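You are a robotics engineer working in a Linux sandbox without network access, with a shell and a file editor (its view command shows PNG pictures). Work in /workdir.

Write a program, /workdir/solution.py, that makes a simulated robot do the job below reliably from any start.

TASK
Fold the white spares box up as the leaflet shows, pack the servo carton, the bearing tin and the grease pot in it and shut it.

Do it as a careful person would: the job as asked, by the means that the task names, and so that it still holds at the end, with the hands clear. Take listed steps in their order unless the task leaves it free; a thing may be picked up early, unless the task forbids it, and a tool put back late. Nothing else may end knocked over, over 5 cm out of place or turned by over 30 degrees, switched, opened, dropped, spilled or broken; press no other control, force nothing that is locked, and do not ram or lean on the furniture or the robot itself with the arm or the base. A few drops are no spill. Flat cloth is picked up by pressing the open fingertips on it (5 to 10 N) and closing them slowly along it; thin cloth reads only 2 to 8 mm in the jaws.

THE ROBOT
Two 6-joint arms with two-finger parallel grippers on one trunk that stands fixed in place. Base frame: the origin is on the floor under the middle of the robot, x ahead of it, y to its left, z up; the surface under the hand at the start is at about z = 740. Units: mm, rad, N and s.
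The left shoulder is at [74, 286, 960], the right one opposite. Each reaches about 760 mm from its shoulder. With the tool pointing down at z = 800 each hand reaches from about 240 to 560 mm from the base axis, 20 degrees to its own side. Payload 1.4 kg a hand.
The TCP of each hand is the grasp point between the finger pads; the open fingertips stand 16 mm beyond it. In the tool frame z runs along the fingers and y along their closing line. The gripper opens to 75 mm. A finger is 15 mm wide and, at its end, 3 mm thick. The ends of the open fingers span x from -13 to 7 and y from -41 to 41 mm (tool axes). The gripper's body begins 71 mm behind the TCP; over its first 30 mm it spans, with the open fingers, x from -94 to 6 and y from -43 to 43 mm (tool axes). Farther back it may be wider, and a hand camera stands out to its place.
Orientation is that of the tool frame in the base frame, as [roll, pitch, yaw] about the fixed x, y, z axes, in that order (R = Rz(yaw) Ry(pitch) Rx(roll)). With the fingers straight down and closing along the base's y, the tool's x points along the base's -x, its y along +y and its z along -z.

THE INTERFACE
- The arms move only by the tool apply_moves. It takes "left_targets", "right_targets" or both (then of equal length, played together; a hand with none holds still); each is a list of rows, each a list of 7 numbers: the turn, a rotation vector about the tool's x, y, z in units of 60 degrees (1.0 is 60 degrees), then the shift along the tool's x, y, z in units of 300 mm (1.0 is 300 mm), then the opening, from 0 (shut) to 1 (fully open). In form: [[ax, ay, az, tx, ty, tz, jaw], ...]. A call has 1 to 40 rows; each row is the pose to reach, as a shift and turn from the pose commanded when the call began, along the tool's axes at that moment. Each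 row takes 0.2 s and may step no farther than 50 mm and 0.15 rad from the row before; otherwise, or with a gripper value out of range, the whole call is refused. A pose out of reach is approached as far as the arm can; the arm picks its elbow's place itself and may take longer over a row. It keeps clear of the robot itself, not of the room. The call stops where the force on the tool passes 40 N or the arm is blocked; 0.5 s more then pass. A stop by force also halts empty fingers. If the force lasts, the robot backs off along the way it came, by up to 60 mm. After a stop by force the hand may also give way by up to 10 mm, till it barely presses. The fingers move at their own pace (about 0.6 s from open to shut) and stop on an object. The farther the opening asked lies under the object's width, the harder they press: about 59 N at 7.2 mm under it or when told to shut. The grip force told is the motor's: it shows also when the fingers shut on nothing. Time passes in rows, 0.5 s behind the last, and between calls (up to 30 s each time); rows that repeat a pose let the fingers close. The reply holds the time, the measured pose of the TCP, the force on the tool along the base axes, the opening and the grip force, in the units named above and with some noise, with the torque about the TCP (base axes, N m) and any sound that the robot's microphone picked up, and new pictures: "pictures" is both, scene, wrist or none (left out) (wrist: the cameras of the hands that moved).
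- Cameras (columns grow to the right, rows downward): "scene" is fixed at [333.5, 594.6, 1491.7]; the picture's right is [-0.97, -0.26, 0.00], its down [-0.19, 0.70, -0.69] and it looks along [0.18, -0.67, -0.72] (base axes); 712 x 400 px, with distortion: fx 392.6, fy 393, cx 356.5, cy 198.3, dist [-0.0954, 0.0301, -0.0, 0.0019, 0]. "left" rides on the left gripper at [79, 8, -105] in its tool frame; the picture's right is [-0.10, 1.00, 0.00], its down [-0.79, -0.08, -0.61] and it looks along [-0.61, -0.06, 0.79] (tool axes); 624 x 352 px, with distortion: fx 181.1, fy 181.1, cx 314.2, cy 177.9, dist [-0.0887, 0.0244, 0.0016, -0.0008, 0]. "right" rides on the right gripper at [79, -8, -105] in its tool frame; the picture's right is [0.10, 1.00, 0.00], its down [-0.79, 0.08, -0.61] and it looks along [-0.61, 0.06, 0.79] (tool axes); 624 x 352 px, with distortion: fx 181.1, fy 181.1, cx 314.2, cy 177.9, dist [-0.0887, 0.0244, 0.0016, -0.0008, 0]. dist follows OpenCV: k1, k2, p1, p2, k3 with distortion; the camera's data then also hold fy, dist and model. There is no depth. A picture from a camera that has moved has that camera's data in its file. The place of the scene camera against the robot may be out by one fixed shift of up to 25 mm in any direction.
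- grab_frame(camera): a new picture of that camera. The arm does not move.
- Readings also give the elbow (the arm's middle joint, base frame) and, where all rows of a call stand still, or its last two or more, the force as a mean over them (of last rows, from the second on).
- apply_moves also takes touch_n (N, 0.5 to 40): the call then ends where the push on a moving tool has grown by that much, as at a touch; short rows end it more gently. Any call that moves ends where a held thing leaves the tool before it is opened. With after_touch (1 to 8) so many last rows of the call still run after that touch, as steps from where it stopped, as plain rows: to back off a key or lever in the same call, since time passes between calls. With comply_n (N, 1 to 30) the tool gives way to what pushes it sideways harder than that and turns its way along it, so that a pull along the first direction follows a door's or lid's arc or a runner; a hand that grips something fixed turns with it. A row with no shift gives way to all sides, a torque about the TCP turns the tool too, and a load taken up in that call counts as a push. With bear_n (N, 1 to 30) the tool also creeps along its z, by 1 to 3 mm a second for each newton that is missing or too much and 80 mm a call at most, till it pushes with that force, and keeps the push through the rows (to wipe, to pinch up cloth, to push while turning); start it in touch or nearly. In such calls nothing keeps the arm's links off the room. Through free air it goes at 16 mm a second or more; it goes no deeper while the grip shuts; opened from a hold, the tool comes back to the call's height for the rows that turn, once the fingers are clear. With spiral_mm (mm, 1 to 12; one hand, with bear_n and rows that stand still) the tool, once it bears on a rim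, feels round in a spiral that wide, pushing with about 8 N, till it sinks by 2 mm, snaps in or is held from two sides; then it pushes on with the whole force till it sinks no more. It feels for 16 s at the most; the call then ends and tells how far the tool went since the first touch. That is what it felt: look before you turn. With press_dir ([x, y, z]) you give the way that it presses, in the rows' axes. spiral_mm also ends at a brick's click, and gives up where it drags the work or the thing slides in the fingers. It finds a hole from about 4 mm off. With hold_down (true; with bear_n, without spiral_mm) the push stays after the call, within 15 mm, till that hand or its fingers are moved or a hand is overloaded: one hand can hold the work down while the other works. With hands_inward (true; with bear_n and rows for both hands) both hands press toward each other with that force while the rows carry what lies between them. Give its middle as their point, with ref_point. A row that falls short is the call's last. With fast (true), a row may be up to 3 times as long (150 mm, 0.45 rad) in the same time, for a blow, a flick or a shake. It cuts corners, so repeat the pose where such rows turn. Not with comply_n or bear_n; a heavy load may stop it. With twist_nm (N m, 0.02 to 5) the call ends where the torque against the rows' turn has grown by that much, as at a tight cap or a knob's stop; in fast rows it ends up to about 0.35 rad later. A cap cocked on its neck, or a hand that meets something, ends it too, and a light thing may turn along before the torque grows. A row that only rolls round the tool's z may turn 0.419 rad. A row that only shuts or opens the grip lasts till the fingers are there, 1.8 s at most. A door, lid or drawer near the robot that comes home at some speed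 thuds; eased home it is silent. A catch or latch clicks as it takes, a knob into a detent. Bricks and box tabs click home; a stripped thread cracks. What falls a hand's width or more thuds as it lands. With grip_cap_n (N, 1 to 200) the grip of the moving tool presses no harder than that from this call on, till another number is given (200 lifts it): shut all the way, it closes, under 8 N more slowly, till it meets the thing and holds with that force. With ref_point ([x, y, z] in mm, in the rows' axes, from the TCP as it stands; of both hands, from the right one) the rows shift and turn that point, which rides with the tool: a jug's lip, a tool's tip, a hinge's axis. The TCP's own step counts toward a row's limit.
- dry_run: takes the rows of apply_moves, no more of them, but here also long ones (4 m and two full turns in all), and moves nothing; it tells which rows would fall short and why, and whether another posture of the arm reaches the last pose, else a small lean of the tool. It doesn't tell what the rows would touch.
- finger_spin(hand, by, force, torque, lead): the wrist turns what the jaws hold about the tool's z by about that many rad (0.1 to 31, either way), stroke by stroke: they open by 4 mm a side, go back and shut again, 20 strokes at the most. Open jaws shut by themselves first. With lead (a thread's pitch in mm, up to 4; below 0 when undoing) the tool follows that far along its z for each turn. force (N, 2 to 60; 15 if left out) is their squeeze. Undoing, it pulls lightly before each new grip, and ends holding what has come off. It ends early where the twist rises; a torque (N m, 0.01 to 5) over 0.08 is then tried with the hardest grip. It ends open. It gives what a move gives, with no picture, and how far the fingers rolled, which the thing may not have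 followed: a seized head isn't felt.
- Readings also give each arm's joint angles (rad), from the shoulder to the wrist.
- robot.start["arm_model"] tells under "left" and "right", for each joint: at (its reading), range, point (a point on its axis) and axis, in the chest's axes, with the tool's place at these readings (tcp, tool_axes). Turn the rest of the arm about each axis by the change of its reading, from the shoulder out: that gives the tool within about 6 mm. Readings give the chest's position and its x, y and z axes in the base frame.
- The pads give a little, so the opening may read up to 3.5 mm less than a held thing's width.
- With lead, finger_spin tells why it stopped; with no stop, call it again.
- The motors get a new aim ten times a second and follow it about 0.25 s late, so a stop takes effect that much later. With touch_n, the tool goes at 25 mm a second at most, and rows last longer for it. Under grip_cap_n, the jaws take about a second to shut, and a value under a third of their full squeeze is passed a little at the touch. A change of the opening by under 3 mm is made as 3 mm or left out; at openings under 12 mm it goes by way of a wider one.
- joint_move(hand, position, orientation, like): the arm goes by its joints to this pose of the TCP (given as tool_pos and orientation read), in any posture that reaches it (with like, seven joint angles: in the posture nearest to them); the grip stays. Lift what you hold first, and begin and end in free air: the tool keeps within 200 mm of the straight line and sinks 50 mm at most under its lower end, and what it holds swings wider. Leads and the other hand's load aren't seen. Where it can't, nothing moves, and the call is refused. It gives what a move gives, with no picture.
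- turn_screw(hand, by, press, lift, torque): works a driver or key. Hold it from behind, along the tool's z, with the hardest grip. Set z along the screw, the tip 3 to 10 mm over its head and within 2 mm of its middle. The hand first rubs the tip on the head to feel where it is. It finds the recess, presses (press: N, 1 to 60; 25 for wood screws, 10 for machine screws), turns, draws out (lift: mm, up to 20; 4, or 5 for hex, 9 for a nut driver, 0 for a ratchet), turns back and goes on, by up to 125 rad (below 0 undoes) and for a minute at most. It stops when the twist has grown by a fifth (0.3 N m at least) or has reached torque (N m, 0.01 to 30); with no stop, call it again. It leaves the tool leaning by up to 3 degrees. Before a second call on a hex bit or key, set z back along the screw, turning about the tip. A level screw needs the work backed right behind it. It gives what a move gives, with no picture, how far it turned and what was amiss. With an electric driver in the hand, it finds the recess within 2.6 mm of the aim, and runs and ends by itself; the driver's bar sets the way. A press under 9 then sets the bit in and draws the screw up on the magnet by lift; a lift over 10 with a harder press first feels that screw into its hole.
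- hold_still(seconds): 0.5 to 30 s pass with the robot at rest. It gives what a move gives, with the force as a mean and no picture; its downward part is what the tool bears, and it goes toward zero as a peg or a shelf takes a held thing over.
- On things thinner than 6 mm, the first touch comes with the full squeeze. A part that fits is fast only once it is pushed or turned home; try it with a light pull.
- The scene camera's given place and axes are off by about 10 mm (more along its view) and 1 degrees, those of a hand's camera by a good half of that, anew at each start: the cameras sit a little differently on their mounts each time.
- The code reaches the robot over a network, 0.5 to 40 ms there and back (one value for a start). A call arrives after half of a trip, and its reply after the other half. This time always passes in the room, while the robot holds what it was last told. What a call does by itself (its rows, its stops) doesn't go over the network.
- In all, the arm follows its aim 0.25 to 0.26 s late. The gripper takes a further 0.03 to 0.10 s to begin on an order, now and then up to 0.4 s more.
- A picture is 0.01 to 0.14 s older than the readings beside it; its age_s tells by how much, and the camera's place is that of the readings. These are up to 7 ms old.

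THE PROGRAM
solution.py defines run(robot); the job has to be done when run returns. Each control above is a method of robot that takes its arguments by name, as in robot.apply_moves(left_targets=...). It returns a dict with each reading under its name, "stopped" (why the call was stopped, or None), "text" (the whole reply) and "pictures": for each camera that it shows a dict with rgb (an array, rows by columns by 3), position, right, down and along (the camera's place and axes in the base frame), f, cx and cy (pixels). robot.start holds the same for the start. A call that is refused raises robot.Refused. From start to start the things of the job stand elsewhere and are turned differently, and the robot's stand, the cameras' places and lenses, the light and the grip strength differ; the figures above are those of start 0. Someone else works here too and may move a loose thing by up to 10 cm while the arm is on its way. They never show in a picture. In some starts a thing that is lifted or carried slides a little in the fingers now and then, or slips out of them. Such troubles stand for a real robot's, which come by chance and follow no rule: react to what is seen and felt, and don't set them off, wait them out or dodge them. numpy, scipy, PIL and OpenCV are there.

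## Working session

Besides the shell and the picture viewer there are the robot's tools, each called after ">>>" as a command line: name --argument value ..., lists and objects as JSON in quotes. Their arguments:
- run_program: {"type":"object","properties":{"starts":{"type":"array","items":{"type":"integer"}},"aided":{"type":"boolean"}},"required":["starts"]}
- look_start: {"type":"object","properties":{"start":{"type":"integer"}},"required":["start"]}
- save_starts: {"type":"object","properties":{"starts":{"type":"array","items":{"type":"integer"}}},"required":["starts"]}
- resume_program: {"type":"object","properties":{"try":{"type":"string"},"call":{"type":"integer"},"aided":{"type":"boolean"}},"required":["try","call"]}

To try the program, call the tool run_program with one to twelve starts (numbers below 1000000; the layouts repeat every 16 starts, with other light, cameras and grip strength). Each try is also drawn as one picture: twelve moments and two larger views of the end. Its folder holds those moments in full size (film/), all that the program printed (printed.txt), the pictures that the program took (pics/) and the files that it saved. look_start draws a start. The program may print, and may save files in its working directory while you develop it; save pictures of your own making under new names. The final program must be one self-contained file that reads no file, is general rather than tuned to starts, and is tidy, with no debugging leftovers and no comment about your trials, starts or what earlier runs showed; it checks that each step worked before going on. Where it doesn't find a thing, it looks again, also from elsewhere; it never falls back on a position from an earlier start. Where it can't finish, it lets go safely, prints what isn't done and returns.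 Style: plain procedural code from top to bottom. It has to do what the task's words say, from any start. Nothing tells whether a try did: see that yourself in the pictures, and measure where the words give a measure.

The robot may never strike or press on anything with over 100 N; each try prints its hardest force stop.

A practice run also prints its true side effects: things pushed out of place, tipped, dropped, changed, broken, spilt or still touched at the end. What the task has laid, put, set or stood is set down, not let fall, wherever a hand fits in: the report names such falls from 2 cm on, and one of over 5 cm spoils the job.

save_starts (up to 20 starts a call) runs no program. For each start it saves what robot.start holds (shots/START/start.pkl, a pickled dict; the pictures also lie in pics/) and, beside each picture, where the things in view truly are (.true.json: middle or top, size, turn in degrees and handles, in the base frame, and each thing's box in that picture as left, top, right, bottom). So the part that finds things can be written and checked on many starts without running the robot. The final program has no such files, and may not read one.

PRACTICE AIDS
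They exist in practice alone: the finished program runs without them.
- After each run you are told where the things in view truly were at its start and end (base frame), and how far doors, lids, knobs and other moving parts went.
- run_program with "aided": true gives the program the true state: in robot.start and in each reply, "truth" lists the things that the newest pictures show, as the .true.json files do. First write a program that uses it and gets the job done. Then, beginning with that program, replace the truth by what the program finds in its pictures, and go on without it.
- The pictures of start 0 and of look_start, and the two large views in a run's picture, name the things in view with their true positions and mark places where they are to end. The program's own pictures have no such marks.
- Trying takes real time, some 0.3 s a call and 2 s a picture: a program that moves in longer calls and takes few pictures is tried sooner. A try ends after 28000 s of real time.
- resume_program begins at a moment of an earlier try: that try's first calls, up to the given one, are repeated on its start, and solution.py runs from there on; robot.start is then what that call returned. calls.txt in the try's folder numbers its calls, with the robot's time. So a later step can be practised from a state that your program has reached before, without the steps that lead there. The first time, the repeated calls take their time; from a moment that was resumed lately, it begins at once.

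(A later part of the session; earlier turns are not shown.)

```bash
cd /workdir; ls; wc -l src/*; cat mk.sh
```

```text
__pycache__
dev
mk.sh
o.sh
pics
rs.py
runs
shots
solution.py
src
start0
  402 src/a_core.py
  478 src/b_vision.py
  221 src/c_poses.py
  261 src/d_ready.py
  331 src/e_fold.py
  230 src/f_lid.py
   92 src/z_dbg.py
 2015 total
#!/bin/bash
# dev build; print() of the job is silenced (goes to out.txt by mishap)
cd /workdir; cat src/[a-z]_*.py > solution.py; echo "print=lambda *a:None" >> solution.py; for a in "$@"; do echo "$a" >> solution.py; done; python -m py_compile solution.py
```

View /workdir/runs/064_start3/film.png

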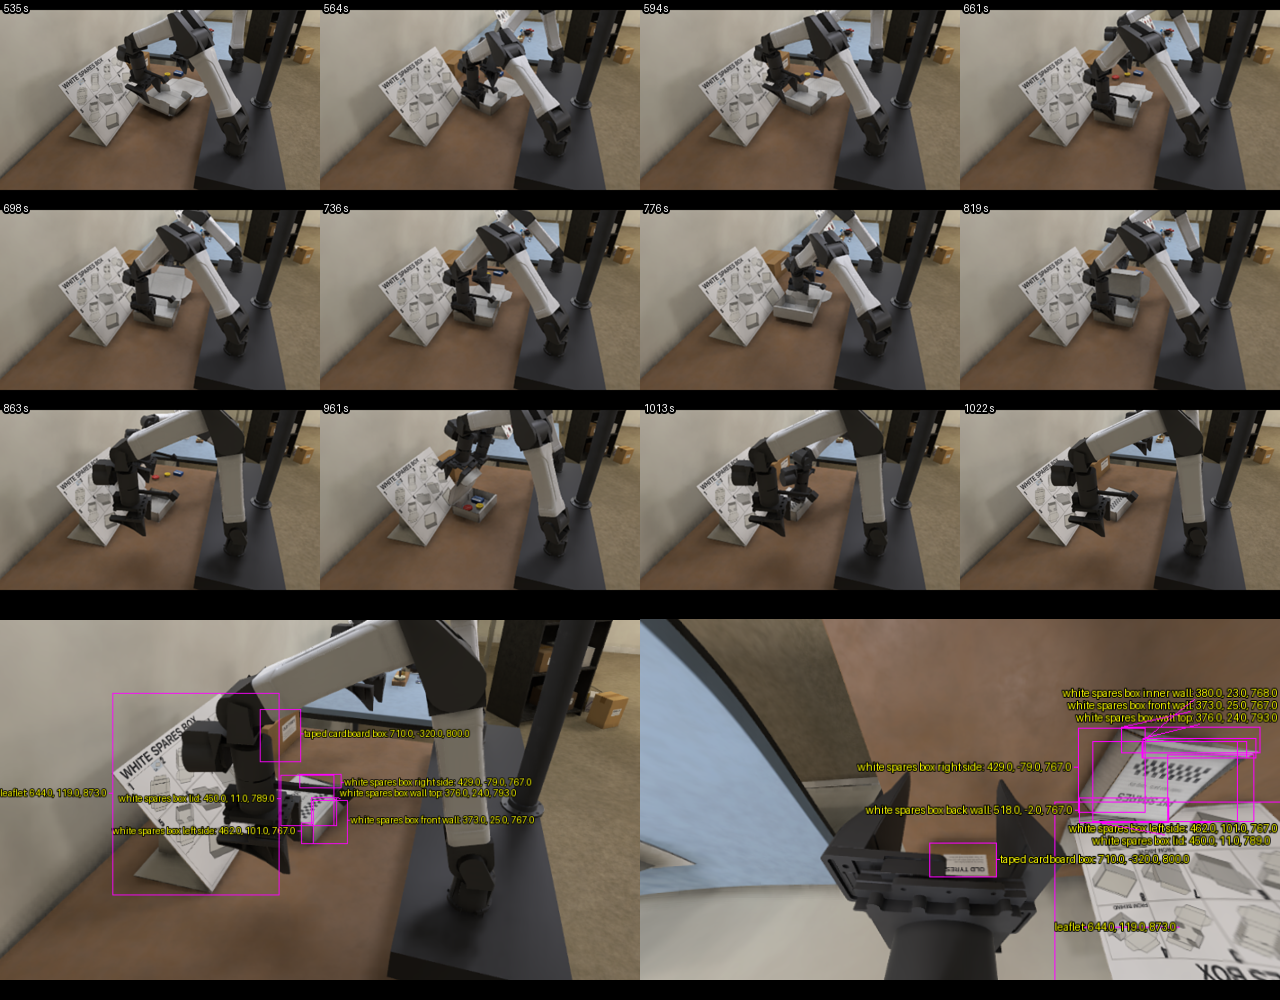

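```bash
cd /workdir; cat src/a_core.py
```

```text
"""Fold the spares box, pack the three parts and shut it.

Lengths are in mm.  The box frame has its origin on the table under the middle
of the floor panel, y toward the lid and z up.  A hand's pose is the middle of
its fingertips and the tool's axes.
"""
import re

import cv2
import numpy as np
from scipy.ndimage import gaussian_filter1d
from scipy.optimize import least_squares
from scipy.spatial.transform import Rotation

HANDS = ("left", "right")
SIDE = {"left": 1, "right": -1}
TABLE = 740.0
CARD = 3.0
TIP = 16.0
JAW = 75.0
DOWN = np.diag([-1.0, 1.0, -1.0])
UP = np.array([0.0, 0.0, 1.0])
JOINTS = [0, 1, 3, 4, 5, 6]
DEADBAND = np.array([5.0, 12.0, 10.0, 7.0, 6.0, 9.0]) / 1000
STIFFNESS = np.array([76.0, 76.0, 76.0, 10.7, 10.7, 10.0]) * 1000
FLEX = 0.07
MOST_LEAD = 88.0
CELL = 4.0
TABLE_XS, TABLE_YS = np.arange(-260, 1000, CELL), np.arange(-700, 900, CELL)

# Per part: length, width, and the heights between which it has its colour.
PARTS = {"grease pot": (39, 39, 14, 20), "bearing tin": (48, 48, 13, 19), "servo carton": (56, 42, 0, 21)}

# What the program knows: the robot, the arms' state and the filter's estimate.
S = {}


class Trouble(Exception):
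    """A step did not work."""


# ---------------------------------------------------------------- geometry

def vec(*values):
    return np.array(values, float)


def rot(turn):
    return cv2.Rodrigues(np.asarray(turn, float))[0]


def rotvec(matrix):
    return Rotation.from_matrix(matrix).as_rotvec()


def about(axis, degrees):
    return rot(np.eye(3)["xyz".index(axis)] * np.radians(degrees))


def way2(degrees):
    return vec(np.cos(np.radians(degrees)), np.sin(np.radians(degrees)))


def wrap(angle):
    return (angle + np.pi) % (2 * np.pi) - np.pi


def unit(v):
    return v / (np.linalg.norm(v, axis=-1, keepdims=True) + 1e-12)


def blank_panels():
    """The die-cut blank: name -> (parent, point on the crease, outward way, outline)."""
    def strip(half0, y0, half1, y1):
        return [(-half0, y0), (half0, y0), (half1, y1), (-half1, y1)]

    panels = {
        "floor": (None, None, None, strip(91.5, -74.1, 91.5, 74.1)),
        "front": ("floor", (0, -74.1), (0, -1), strip(90.7, -74.1, 90.7, -125)),
        "top": ("front", (0, -125), (0, -1), strip(88.4, -125, 88.4, -132)),
        "inner": ("top", (0, -132), (0, -1), strip(88.2, -132, 85.3, -180.5)),
        "back": ("floor", (0, 74.1), (0, 1), strip(90.5, 74.1, 90.5, 125.1)),
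        "lid": ("back", (0, 125.1), (0, 1), strip(87.2, 125.1, 87.2, 262.6)),
        "flap": ("lid", (0, 262.6), (0, 1), strip(81.3, 262.6, 70, 306)),
    }
    for s, tag in ((-1, "-"), (1, "+")):
        wall = [(91.5, -70.7), (142, -70.7), (142, 70.7), (91.5, 70.7)]
        ear = [(93.6, 70.7), (140, 70.7), (140, 111.5), (131, 129.7), (93.6, 129.7)]
        wing = [(87.2, 131), (100, 136.5), (113.5, 152), (128.5, 179.5), (128.5, 240), (87.2, 257)]
        tab = [(32, -180.5), (67, -180.5), (66, -184), (33, -184)]
        panels["side" + tag] = ("floor", (91.5 * s, 0), (s, 0), [(x * s, y) for x, y in wall])
        for e, end in ((-1, "front"), (1, "back")):
            panels[end + " ear" + tag] = ("side" + tag, (117 * s, 70.7 * e), (0, e),
                                          [(x * s, y * e) for x, y in ear])
        panels["wing" + tag] = ("lid", (87.2 * s, 194), (s, 0), [(x * s, y) for x, y in wing])
        panels["tab" + tag] = ("inner", None, None, [(x * s, y) for x, y in tab])
    for name, (parent, point, way, outline) in panels.items():
        outline = np.array(outline, float)
        if cv2.contourArea(outline.astype(np.float32), oriented=True) < 0:
            outline = outline[::-1]
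        panels[name] = (parent, point, way, outline)
    return panels


PANELS = blank_panels()
CREASES = [name for name in PANELS if PANELS[name][1] is not None]

# Places in the filter's state.  An arm has joint offsets, joint sag, its camera's mount and a fresh error per picture.
ARM = {"left": 0, "right": 18}
SCENE, BOX, FOLD = 36, 42, 48
SHAKE = {"left": FOLD + len(CREASES), "right": FOLD + len(CREASES) + 6}
STATES = SHAKE["right"] + 6
PLACE = [BOX, BOX + 1, BOX + 5]


def box_frame(x=None):
    x = S["x"] if x is None else x
    return x[BOX:BOX + 3] + UP * TABLE, rot([x[BOX + 3], x[BOX + 4], 0]) @ rot(UP * x[BOX + 5])


def fold(name):
    return float(np.degrees(S["x"][FOLD + CREASES.index(name)]))


def panel_frames(x):
    """Per panel (origin, axes) that take the flat blank's coordinates to the base frame."""
    origin, axes = box_frame(x)
    frames = {"floor": (origin + axes[:, 2] * CARD / 2, axes)}
    for name, (parent, point, way, _) in PANELS.items():
        if parent is not None:
            origin, axes = frames[parent]
            if point is not None:
                turn = rot(np.cross(vec(*way, 0), UP) * x[FOLD + CREASES.index(name)])
                pivot = vec(*point, 0)
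                origin, axes = origin + axes @ (pivot - turn @ pivot), axes @ turn
            frames[name] = (origin, axes)
    return frames


# -------------------------------------------------------------- kinematics

def forward(hand, q):
    """Fingertip place, tool axes, and each joint's axis and point."""
    model = S["model"][hand]
    turn, shift, axes, points = np.eye(3), np.zeros(3), [], []
    for axis, point, angle in zip(model["axes"], model["points"], q - model["at"]):
        axes.append(turn @ axis)
        points.append(turn @ point + shift)
        step = rot(axis * angle)
        shift = shift + turn @ (point - step @ point)
        turn = turn @ step
    return turn @ model["tip"] + shift, turn @ model["tool"], np.array(axes), np.array(points)


def inverse(hand, tip, tool, q):
    """Joint angles for a pose, and by how much (mm) they miss it within the joints' range."""
    low, high = S["model"][hand]["range"].T
    for _ in range(40):
        now, axes_now, axes, points = forward(hand, q)
        error = np.r_[tip - now, 150 * rotvec(tool @ axes_now.T)]
        if np.abs(error).max() < 0.02:
            break
        jac = np.vstack([np.cross(axes, now - points).T, 150 * axes.T])
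        step = np.linalg.solve(jac.T @ jac + 10 * np.eye(6), jac.T @ error)
        q = np.clip(q + step * min(1.0, 0.3 / np.abs(step).max()), low, high)
    return q, float(np.linalg.norm(error))


def sag_levers(hand, q):
    """How the hand's weight loads each joint, in dm about its usual lever."""
    tip, tool, axes, points = forward(hand, q)
    levers = np.cross(axes, tip + tool @ vec(-40, 0, -110) - points)[:, 2]
    return (levers - vec(0, -400, -280, 0, 0, 0)) / 100


def true_joints(hand, q, x=None):
    x = S["x"] if x is None else x
    k = ARM[hand]
    return q + x[k:k + 6] + x[k + 6:k + 12] * sag_levers(hand, q)


def motor_joints(hand, tip, tool, q):
    """The readings at which the hand truly has this pose, and how far (mm) it falls short."""
    miss = 0.0
    for _ in range(2):
        off_tip, off_tool = forward(hand, true_joints(hand, q))[:2]
        read_tip, read_tool = forward(hand, q)[:2]
        q, miss = inverse(hand, tip + read_tip - off_tip, read_tool @ off_tool.T @ tool, q)
    off = true_joints(hand, q) - q
    for _ in range(2):
        now, axes_now, axes, points = forward(hand, q + off)
        jac = np.vstack([np.cross(axes, now - points).T, 150 * axes.T])
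        error = np.r_[tip - now, 150 * rotvec(tool @ axes_now.T)]
        if miss < 1:
            q = q + np.linalg.solve(jac.T @ jac + 10 * np.eye(6), jac.T @ error)
    return q, miss


def read_pose(hand, reply):
    tool = Rotation.from_euler("xyz", reply[hand + "_orientation"]).as_matrix()
    return np.array(reply[hand + "_tool_pos"]) + tool[:, 2] * TIP, tool


def read_joints(hand, reply=None):
    reply = reply or S["reply"]
    rough = np.array(reply[hand + "_joint angles"])[JOINTS]
    fine, miss = inverse(hand, *read_pose(hand, reply), rough)
    return fine if miss < 1 and np.abs(fine - rough).max() < 0.02 else rough


def wrench(load):
    """A force, or a force and a moment (N mm), as six numbers."""
    return np.r_[load, np.zeros(6 - len(load))]


def wind_up(hand, q, load):
    """How far the motors' aims must lie ahead for the fingertips to exert a load."""
    tip, _, axes, points = forward(hand, q)
    return np.hstack([np.cross(axes, tip - points), axes]) @ wrench(load) / STIFFNESS


def hand_pose(hand):
    """Where the hand truly is."""
    q = read_joints(hand)
    return forward(hand, true_joints(hand, q) - FLEX * wind_up(hand, q, S["push"][hand]))[:2]


def aimed_pose(hand):
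    """Where the hand was last sent."""
    return (*forward(hand, true_joints(hand, S["aim"][hand]))[:2], S["jaw"][hand], wrench(S["push"][hand]))


def begin(robot):
    start = robot.start
    S.update(robot=robot, reply=start, model={}, aim={}, sent={}, jaw={}, drift={}, push={}, mount={}, white={},
             parts={}, rival=None, adrift=set(), clicks=0, presses=0)
    for hand in HANDS:
        model, chest = start["arm_model"][hand], np.array(start["chest position"])
        tool = Rotation.from_matrix(np.array(model["tool_axes"]).T).as_matrix()
        S["model"][hand] = {
            "at": np.array(model["at"])[JOINTS], "axes": unit(np.array(model["axis"])[JOINTS]),
            "points": np.array(model["point"])[JOINTS] + chest, "tool": tool,
            "tip": np.array(model["tcp"]) + chest + tool[:, 2] * TIP,
            "range": np.array(model["range"])[JOINTS] + vec(0.09, -0.09)}
        S["aim"][hand] = read_joints(hand)
        S["sent"][hand] = read_pose(hand, start)
        S["jaw"][hand] = start[hand + "_opening"]
        S["drift"][hand] = np.zeros(6)
        S["push"][hand] = np.zeros(3)
    arm = [0.03, 0.04, 0.04, 0.06, 0.04, 0.03, 1e-5, 0.006, 0.006, 0.01, 0.01, 0.005, 6, 4, 7, 0.01, 0.01, 0.01]
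    spread = arm + arm + [20] * 3 + [0.02] * 3 + [40, 40, 0.2, 0.001, 0.001, 3] + [0.004] * len(CREASES) + [1] * 12
    S["x"], S["cov"] = np.zeros(STATES), np.diag(np.square(spread))


# ------------------------------------------------------------------ motion
# A pose is (fingertips' middle, tool axes, jaw opening, force that the tips exert).

def tool_axes(heading, lean=(0, 0)):
    """Fingers down, the hand's bulk toward heading (degrees), the tips swung toward lean (degrees)."""
    return rot(np.cross(-UP, np.radians(vec(*lean, 0)))) @ about("z", heading) @ DOWN


def home_joints(hand, tip):
    """A posture from which the usual solution for a pose is found."""
    out = tip - S["model"][hand]["points"][0]
    return vec(np.arctan2(out[1], out[0]) * S["model"][hand]["axes"][0][2], 0.8, 1.3, 0.9, 1.57, 0)


def reachable(hand, pose):
    """The pose, leaned outward as little as the arm needs to get there."""
    tip, tool = pose[:2]
    out = unit((tip - S["model"][hand]["points"][0]) * vec(1, 1, 0))
    for lean in range(0, 66, 2):
        leaned = rot(np.cross(-UP, out) * np.radians(lean)) @ tool
        q, miss = motor_joints(hand, tip, leaned, home_joints(hand, tip))
        if miss < 1 and q[2] > 0.58 and q[3] < S["model"][hand]["range"][3, 1] - 0.04:
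            return (tip, leaned, *pose[2:])
    raise Trouble("the %s hand does not reach %s" % (hand, np.round(tip)))


def joints_for(hand, pose, q):
    q, miss = motor_joints(hand, pose[0], pose[1], q)
    if miss > 3:
        raise Trouble("the %s hand does not reach %s" % (hand, np.round(pose[0])))
    return q


def toward(start, goal):
    """The pose, or as much of the way to it as one row may go."""
    shift, turn = goal[0] - start[0], rotvec(start[1].T @ goal[1])
    share = 1 / max(1.0, np.linalg.norm(shift) / 47, np.linalg.norm(turn) / 0.145)
    return start[0] + share * shift, start[1] @ rot(share * turn)


def row(sent, pose, jaw):
    (tip0, tool0), (tip, tool) = sent, pose
    shift = tool0.T @ (tip - tool[:, 2] * TIP - tip0 + tool0[:, 2] * TIP) / 300
    turn = rotvec(tool0.T @ tool) / (np.pi / 3)
    return [float(v) for v in (*turn, *shift, np.clip(jaw / JAW, 0, 1))]


def resync(hand):
    """After a move fell short: make the commanded pose a known one again."""
    tip, tool = read_pose(hand, S["reply"])
    try:
        S["reply"] = S["robot"].joint_move(
            hand=hand, position=[float(v) for v in tip - tool[:, 2] * TIP],
            orientation=[float(v) for v in Rotation.from_matrix(tool).as_euler("xyz")])
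        S["adrift"].discard(hand)
    except S["robot"].Refused:
        S["adrift"].add(hand)
    S["sent"][hand], S["aim"][hand] = (tip, tool), read_joints(hand)
    S["drift"][hand], S["push"][hand] = np.zeros(6), np.zeros(3)


def play(tracks, slips=3, **options):
    """Run rows of (joints, jaw, force), leading the soft and sticky joints by what they need."""
    steps = {}
    for hand, track in tracks.items():
        before, pose, drift, steps[hand] = S["aim"][hand], S["sent"][hand], S["drift"][hand], []
        for q, jaw, force in track:
            drift = np.clip(drift + (q - before) / (0.25 * DEADBAND), -1, 1)
            lead = drift * DEADBAND + (1 + FLEX) * wind_up(hand, q, force)
            before, pose = q, toward(pose, forward(hand, q + lead))
            steps[hand].append((pose, jaw, q, drift, force))
    for first in range(0, max(map(len, steps.values())), 40):
        batch = {hand: steps[hand][first:first + 40] for hand in steps}
        rows = {hand + "_targets": [row(S["sent"][hand], pose, jaw) for pose, jaw, *_ in batch[hand]]
                for hand in steps}
        reply = S["reply"] = S["robot"].apply_moves(**rows, **options)
        for hand in steps:
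            S["sent"][hand], S["jaw"][hand], S["aim"][hand], S["drift"][hand], S["push"][hand] = batch[hand][-1]
        S["clicks"] += str(reply.get("heard")).count("click")
        note("move", reply)  #D
        short = [str(value) for key, value in reply.items() if "out of reach" in key]
        if reply["stopped"] or short:
            held = {hand: (S["aim"][hand], S["jaw"][hand], S["push"][hand]) for hand in HANDS}
            for hand in HANDS if reply["stopped"] else steps:
                resync(hand)
            slipped = re.search(r"row (\d+).*left the tool", reply["stopped"] or "")
            slight = not reply["stopped"] and max(map(float, re.findall(r"short by ([\d.]+) mm", str(short))), default=9) < 3
            if not (slipped or slight) or not slips:
                raise Trouble("a move ended early: %s" % (reply["stopped"] or short[0]))
            return play(resumed(tracks, first + (int(slipped[1]) if slipped else 40) - 1, held), slips - 1)


def resumed(tracks, index, held):
    """Tracks that go on from a row after a stop has made both arms go slack."""
    count = max(map(len, tracks.values()))
    index, rest = min(index, count - 1), {}
    for hand in HANDS:
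        track = tracks.get(hand, [held[hand]] * count)[index:]
        (q, jaw, force), start = track[0], S["aim"][hand]
        rest[hand] = [(start + f * (q - start), jaw, f * force) for f in np.linspace(0, 1, 9)[1:-1]] + track
    return rest


def move(paths, step=30.0, rest=0, **options):
    """Take each hand in straight lines through its poses, at most step mm to a row and slowly onto the table."""
    now = {hand: aimed_pose(hand) for hand in paths}
    tracks = {hand: [(S["aim"][hand],)] for hand in paths}
    for i in range(max(map(len, paths.values()))):
        goal = {hand: path[min(i, len(path) - 1)] for hand, path in paths.items()}
        goal = {hand: (*reachable(hand, pose)[:3], wrench(pose[3])) for hand, pose in goal.items()}
        turns = {hand: rotvec(now[hand][1].T @ goal[hand][1]) for hand in paths}
        shares, rows = np.linspace(0, 1, 41), np.full(40, 1e-3)
        for hand in paths:
            shift, turn = np.linalg.norm(goal[hand][0] - now[hand][0]), np.linalg.norm(turns[hand])
            change = goal[hand][3] - now[hand][3]
            push = np.linalg.norm(change[:3]) + np.linalg.norm(change[3:]) / 200
            count = max(shift / step, shift / 40 + turn / 1.5 + push / 3.5, turn / 0.11 + push / 3.5, turn * 60 / step)
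            heights = np.linspace(*(pose[0][2] - TABLE + 6 * pose[3][2] for pose in (now[hand], goal[hand])), 41)
            rows = np.maximum(rows, np.maximum(count / 40, -np.diff(np.clip(heights, -7, 15)) / 4))
        rows = np.r_[0, np.cumsum(rows)]
        for hand in paths:
            for f in np.interp(np.linspace(0, rows[-1], int(np.ceil(rows[-1] - 1e-6)) + 1)[1:], rows, shares):
                tip, jaw, force = (now[hand][k] + f * (goal[hand][k] - now[hand][k]) for k in (0, 2, 3))
                q = joints_for(hand, (tip, now[hand][1] @ rot(f * turns[hand])), tracks[hand][-1][0])
                lead = np.linalg.norm(forward(hand, q + wind_up(hand, q, force))[0] - forward(hand, q)[0])
                tracks[hand].append((q, jaw, force * MOST_LEAD / max(lead, MOST_LEAD)))
        now = goal
    play({hand: track[1:] + track[-1:] * rest for hand, track in tracks.items()}, **options)


def travel(paths):
    """Take each hand through its poses in free air, by its joints."""
    tracks = {}
    for hand, path in paths.items():
        q, jaw, tracks[hand] = S["aim"][hand], S["jaw"][hand], []
        for pose in path:
            goal = joints_for(hand, reachable(hand, pose), home_joints(hand, pose[0]))
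            shares = np.linspace(0, 1, 41)
            way = [forward(hand, q + f * (goal - q))[:2] for f in shares]
            rows = np.cumsum([0] + [max(np.linalg.norm(b[0] - a[0]) / 38, np.linalg.norm(rotvec(a[1].T @ b[1])) / 0.115)
                                    + 1e-6 for a, b in zip(way, way[1:])])
            for f in np.interp(np.linspace(0, rows[-1], int(np.ceil(rows[-1])) + 1)[1:], rows, shares):
                tracks[hand].append((q + f * (goal - q), jaw + f * (pose[2] - jaw), np.zeros(3)))
            q, jaw = goal, pose[2]
    count = max(map(len, tracks.values()))
    play({hand: track + track[-1:] * (count - len(track)) for hand, track in tracks.items()})
    for hand in S["adrift"] & set(paths):
        resync(hand)
```

```bash
cd /workdir; cat src/c_poses.py src/z_dbg.py
```

```text
# ---------------------------------------------------------- poses about the box
# These are given in the box frame with x away from the robot while the box lies flat.  Where
# the lid points to the right, everything is mirrored and the hands change roles.

def plan_frame(place=None):
    x, y, yaw = S["x"][PLACE] if place is None else place
    return vec(x, y, TABLE), rot(UP * yaw) @ np.diag([S["mirror"], 1, 1])


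def placed(tip, tool, jaw, force=(0, 0, 0), frame=None):
    origin, axes = frame or plan_frame()
    return origin + axes @ tip, axes @ tool * vec(1, S["mirror"], 1), jaw, axes @ vec(*force)


def at(x, y, z, heading, lean=(0, 0), jaw=0.0, force=(0, 0, 0), pad=0, frame=None):
    """A hand's pose; with pad (1 or -1) the place is that of one finger."""
    tool = tool_axes(heading, lean)
    return placed(vec(x, y, z) - tool[:, 1] * pad * jaw / 2, tool, jaw, force, frame)


def fingers(hand, pad=0):
    """Where a hand's fingertips are in the box frame; with pad, one of them."""
    (tip, tool), (origin, axes) = hand_pose(hand), plan_frame()
    return (tip + tool[:, 1] * pad * S["mirror"] * opening(hand) / 2 - origin) @ axes


def opening(hand):
    return S["reply"][hand + "_opening"]


def panel(name, side):
    """The name of the far (1) or near (-1) one of a pair of panels."""
    return name + ("+" if side * S["mirror"] > 0 else "-")


def table_place(x, y, degrees):
    """A place for the box, mirrored if need be."""
    return vec(x, y * S["mirror"], np.radians(90 + (degrees - 90) * S["mirror"]))


def way_to(goal, start=None):
    change = goal - (S["x"][PLACE] if start is None else start)
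    return vec(*change[:2], wrap(change[2]))


def lies_at(goal, shift, degrees):
    change = way_to(goal)
    return np.hypot(*change[:2]) < shift and abs(change[2]) < np.radians(degrees)


def bearing(hand, point):
    """The direction (degrees) and distance of a point from an arm's foot."""
    out = point[:2] - S["model"][hand]["points"][0, :2]
    return np.degrees(np.arctan2(out[1], out[0])), np.linalg.norm(out)


def over(hand, x, y, z, turn=0.0, lean=(0, 0), jaw=JAW):
    """A pose over a point of the table that comes easily to the arm."""
    return vec(x, y, TABLE + z), tool_axes(bearing(hand, vec(x, y))[0] + turn, lean), jaw, np.zeros(3)


def raised(pose, height, jaw=None):
    """The pose at another height over the table, with no force."""
    return vec(*pose[0][:2], TABLE + height), pose[1], pose[2] if jaw is None else jaw, np.zeros(3)


def park(*hands):
    travel({hand: [over(hand, 330, 340 * SIDE[hand], 170)] for hand in hands})


def standing_by(hand):
    """A pose close by, but out of the other hand's way."""
    tip, *rest = viewpoint(hand)
    return (tip + vec(0, 80 * SIDE[hand], 0), *rest)


def come_over(hand, pose):
    """Bring a hand to a pose while the other makes room."""
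    travel({other: [pose if other == hand else standing_by(other)] for other in HANDS})


def lift_off(*hands, height=85):
    """Stop pushing and go straight up."""
    move({hand: [(*aimed_pose(hand)[:3], np.zeros(3)), raised(aimed_pose(hand), height)] for hand in hands})


def let_go(hand, height=85):
    move({hand: [(*aimed_pose(hand)[:3], np.zeros(3))]})
    move({hand: [(*aimed_pose(hand)[:2], 30, np.zeros(3))]}, rest=2, grip_cap_n=200)
    lift_off(hand, height=height)


def withdraw():
    """Whatever the hands were doing: slacken, open them a little and take them up."""
    for hand in sorted(HANDS, key=lambda hand: -hand_pose(hand)[0][2]):
        tip, tool = hand_pose(hand)
        loose = (tip, tool, min(opening(hand) + 14, JAW), np.zeros(3))
        for aside in (0, 50, 100):
            try:
                move({hand: [(*hand_pose(hand), *loose[2:])]}, rest=2, grip_cap_n=200)
                move({hand: [raised((tip + vec(0, aside * SIDE[hand], 0), *loose[1:]), max(tip[2] - TABLE + 45, 125))]})
                break
            except (Trouble, S["robot"].Refused):
                resync(hand)


def attempt(aim, step, *arguments):
    """Run a step; if it goes wrong, take the hands away.  Tells whether it ran through."""
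    try:
        step(*arguments)
        return True
    except (Trouble, S["robot"].Refused) as trouble:
        print("While trying to %s: %s" % (aim, trouble))
        mishap(trouble)  #D
        withdraw()
        loosen_box(15, 5)
        return False


def hold(hand, x, y, heading, lean):
    """Press a flat panel to the table with closed fingers."""
    pose = at(x, y, CARD + 1, heading, lean, 0, (0, 0, -16))
    come_over(hand, raised(pose, 85))
    move({hand: [raised(pose, -3), pose]})


def braced(hand, other, pose):
    """Move one hand while the other, which holds the box down, takes up half of its push."""
    tip, tool, jaw, force = aimed_pose(other)
    move({hand: [pose], other: [(tip, tool, jaw, force[:3] * UP - pose[3] * vec(0.5, 0.5, 0))]}, step=8, rest=1)


def steer(hand, poses, within=4.0, tries=3):
    """Follow poses against a load, adding the force that each miss shows to be lacking."""
    extra = np.zeros(3)
    for tip, tool, jaw, force in poses:
        for _ in range(tries):
            move({hand: [(tip, tool, jaw, force + extra)]}, step=8, rest=1)
            miss = tip - hand_pose(hand)[0]
            now, _, axes, points = forward(hand, S["aim"][hand])
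            levers = np.cross(axes, now - points)
            tsay("  miss %s F%s j%.0f" % (ints(miss @ plan_frame()[1]), ints((force + extra) @ plan_frame()[1]), opening(hand)))  #D
            extra = extra + 0.8 * np.linalg.solve(levers.T @ (levers / STIFFNESS[:, None]), miss)
            extra *= min(1.0, 5 / (np.linalg.norm(extra) + 1e-9))
            if np.linalg.norm(miss) < within:
                break


# ------------------------------------------------------- looking and checking

def viewpoint(hand, higher=0):
    """The pose from which a hand looks at the box in the present stage of the job."""
    lid_hand, front_hand = {
        "body": ((-35, 150, 125, 0, (0, -12)), (-35, -150, 130, 0, (0, 12))),
        "lid": ((20, 230, 120, 0, (0, -12)), (10, -110, 125, 0, (0, 12))),
        "open": ((-40, 330, 200, 0, (0, -15)), (20, -110, 135, 0, (0, 12))),
        "turned": ((-170, -10, 170, 75, (12, 0)), (170, -30, 170, 90, (-12, 0)))}[S["stage"]]
    pose = at(*(lid_hand if hand == S["hands"][0] else front_hand), JAW)
    return raised(pose, pose[0][2] - TABLE + higher)


def matched(found):
    return found[2] > max(100, 0.42 * found[3])


def may_spring_back():
    """Keep what is expected so far as a rival to what will be expected next."""
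    S["rival"] = S["x"].copy(), S["cov"].copy()


def weigh_rival(shots):
    """The fit of the pictures; where there are two beliefs, the one that they bear out better is kept."""
    trials = []
    for S["x"], S["cov"] in [(S["x"], S["cov"])] + [S["rival"]] * bool(S["rival"]):
        loosen_box(3, 1.5)
        trials.append((fit(shots), S["x"], S["cov"]))
    if S["rival"]: say("  rivals", [t[0][2:] for t in trials])  #D
    found, S["x"], S["cov"] = max(trials, key=lambda trial: trial[0][2] - 0.4 * trial[0][3])
    S["rival"] = None
    return found


def observe():
    """Take both hands back and find how the box lies and is folded; look from farther off if it is not there."""
    for higher in (0, 90, 40):
        if not attempt("look at the box", travel, {hand: [viewpoint(hand, higher)] for hand in HANDS}):
            continue
        shots = [snap(camera) for camera in HANDS + ("scene",) * (higher > 0)]
        for hand in HANDS:
            if np.abs(read_joints(hand) - S["aim"][hand]).max() > 0.04:
                say("  DESYNC", hand)  #D
                resync(hand)
        found = weigh_rival(shots)
        if not matched(found):
            loosen_box(60, 20)
            found = max([fit(shots, find_box(shot, range(-45, 46, 5))) for shot in shots], key=lambda found: found[2])
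        found = judge(found)  #D
        if matched(found):
            S["x"], S["cov"] = found[:2]
            return
        for name in CREASES:
            expect(name, fold(name), 10 * (fold(name) > 10 or "ear" not in name))
    raise Trouble("the box was not found again")


def persist(aim, done, step, *arguments, tries=5):
    """Repeat a step until the pictures show that its aim is reached."""
    if not aim.startswith(S.get("skip", "")): return  #D
    if S.get("skip") and not aim.startswith("slide the box o"): S["stage"] = S["stage0"]  #D
    S["tag"], S["skip"] = aim, ""  #D
    for _ in range(tries):
        if done():
            return checkpoint(aim)  #D
            return
        attempt(aim, step, *arguments)
        observe()
    if not done():
        raise Trouble("could not " + aim)
    checkpoint(aim)  #D


# ---- development only
import pickle, copy, time
np.set_printoptions(suppress=True)
LOG=[]; OUT=[]; SEEN={}; CK={}; TRUE={}; THINGS={}
FIX=True
def ints(v): return ','.join('%d'%round(float(a)) for a in v)
def note(kind,reply,shot=None,x=None):
    e={'kind':kind,'tag':S.get('tag'),'x':(S['x'] if x is None else x).copy(),'aim':dict(S['aim']),'stage':S.get('stage')}
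    if reply is not None:
        e['reply']={k:v for k,v in reply.items() if k not in('pictures','text')}
        for t in reply.get('truth',[]):
            THINGS[t['name']]=t
            if 'now' in t and t['name'][17:] in NAMES: TRUE[NAMES[t['name'][17:]]]=t['now']
        for k,v in reply.items():
            if (k in('heard','stopped') or 'out of reach' in k) and v: say('!!',k[:12],str(v)[:90])
    if kind=='snap': e['shot']={k:v for k,v in shot.items() if k not in('smooth','level','robot')}; e['cov']=S['cov'].copy()
    LOG.append(e)
def say(*a):
    OUT.append(' '.join(str(np.round(v,1)) if isinstance(v,(np.ndarray,float)) else str(v) for v in a))
def dump():
    pickle.dump({'ck':CK,'log':LOG,'S':{k:v for k,v in S.items() if k not in('robot','reply')}},open('log.pkl','wb'))
    open('out.txt','w').write('\n'.join(OUT)+'\n')
NAMES={'left side':'side-','right side':'side+','left front ear':'front ear-','right front ear':'front ear+','left back ear':'back ear-','right back ear':'back ear+','front wall':'front','wall top':'top','inner wall':'inner','back wall':'back','lid':'lid','lid flap':'flap','left lid wing':'wing-','right lid wing':'wing+'}
def short(k): return k.replace(' ear','E').replace('front','F').replace('back','B').replace('side','S').replace('wing','W').replace('inner','I').replace('top','T')
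def tsay(label):
    b=THINGS.get('white spares box'); now={k:round(v) for k,v in TRUE.items()}
    if b: now['box']='%d,%d,%d,%d'%(b['centre'][0],b['centre'][1],b['yaw'],b['tilt'])
    ch={k:v for k,v in now.items() if (v!=SEEN.get(k) if k=='box' else abs(v-SEEN.get(k,0))>1)}; SEEN.update(ch)
    say(label,'|',' '.join('%s=%s'%(short(k),v) for k,v in sorted(ch.items())))
def tplace(t):
    p=vec(*t['centre'][:2],np.radians(t['yaw']))
    if 'gauge' not in S: return p
    a,b=S['gauge']; d=wrap(b[2]-a[2]); return vec(*(b[:2]+rot(UP*d)[:2,:2]@(p-a)[:2]),p[2]+d)
def gauge():
    if 'white spares box' in THINGS:
        S.pop('gauge',None); S['gauge']=(tplace(THINGS['white spares box']),S['x'][PLACE].copy()); say('gauge',ints(way_to(S['gauge'][1],S['gauge'][0])*(1,1,57.3)),'at',ints(S['gauge'][1]*(1,1,57.3)))
def spotted(name,found):
    if name in THINGS:
        d=found[0]-tplace(THINGS[name]); say('  seen',name,ints(found[0][:2]),'err',ints(d[:2]),'%d'%((np.degrees(d[2])+90)%180-90) if 'cart' in name else '','e%.1f'%found[1])
def judge(found):
    x=found[0]; note('fit',None,x=x); o='OBS t%d %d/%d'%(S['reply'].get('clock',0),found[2],found[3])
    if 'white spares box' in THINGS:
        e=way_to(x[PLACE],tplace(THINGS['white spares box'])); bad={k:np.degrees(x[FOLD+CREASES.index(k)])-v for k,v in TRUE.items()}
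        o+=' err '+ints(e*(1,1,57.3))+' '+' '.join('%s%+d'%(short(k),v) for k,v in bad.items() if abs(v)>3.5)
        wrong=[k for k,v in bad.items() if abs(v)>(22 if k in('top','inner') else 12)]
        if wrong or np.hypot(*e[:2])>12:
            o+=' VIS!'
            if FIX:
                for k,v in TRUE.items(): x[FOLD+CREASES.index(k)]=np.radians(v)
                if np.hypot(*e[:2])>12: x[PLACE]-=e
                found=(x,found[1],1000,1000)
    tsay(o); return found
def mishap(t):
    import traceback; tsay('TROUBLE %s %s'%(str(t)[:110],[(f.name,f.lineno) for f in traceback.extract_tb(t.__traceback__)][1:3]))
    if 'truth' in S['robot'].start:
        for h in HANDS: snap(h)
    if globals().get('ONCE'): raise KeyboardInterrupt
class Counted:
    def __init__(s,r,n): s.r=r; s.n=n; s.Refused=r.Refused; s.start=r.start
    def __getattr__(s,k):
        f=getattr(s.r,k)
        def g(**kw):
            r=f(**kw); s.n+=1
            return r
        return g
def checkpoint(name):
    if 'RESUME' in globals() and S['robot'].n==N0[0]: return
    CK[name]=(S['robot'].n,copy.deepcopy({k:({a:b for a,b in v.items() if a!='pictures'} if k=='reply' else v) for k,v in S.items() if k!='robot'}),dict(TRUE),dict(THINGS))
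    say('CK',name,S['robot'].n); dump()
    if name==globals().get('STOP'): raise KeyboardInterrupt
N0=[0]
def go(prefix):
    S['skip']=prefix; S['stage0']=S['stage']; fold_body(); fold_lid(); pack_and_shut()
def job(robot):
    get_ready(robot); fold_body(); fold_lid(); pack_and_shut()
def run(robot):
    t0=time.time()
    try:
        if 'RESUME' in globals():
            import base64
            n,st,tr,th=pickle.loads(base64.b64decode(RESUME)); S['rival']=None; S.update(st); TRUE.update(tr); THINGS.update(th); S['robot']=Counted(robot,n); N0[0]=n
            exec(ENTRY,globals())
        else: job(Counted(robot,0))
        tsay('DONE')
    except KeyboardInterrupt: pass
    except Exception as e:
        import traceback; say('EXC',repr(e)[:150],[(f.name,f.lineno) for f in traceback.extract_tb(e.__traceback__)][1:])
        try: S['tag']='exc'; [snap(c) for c in HANDS+('scene',)]; tsay('at exc')
        except Exception: pass
    say('END wall %d cpu %d clock %d'%(time.time()-t0,time.process_time(),S['reply'].get('clock',0)),' '.join('%s=%d'%(short(k),v) for k,v in sorted(TRUE.items()))); dump()
```

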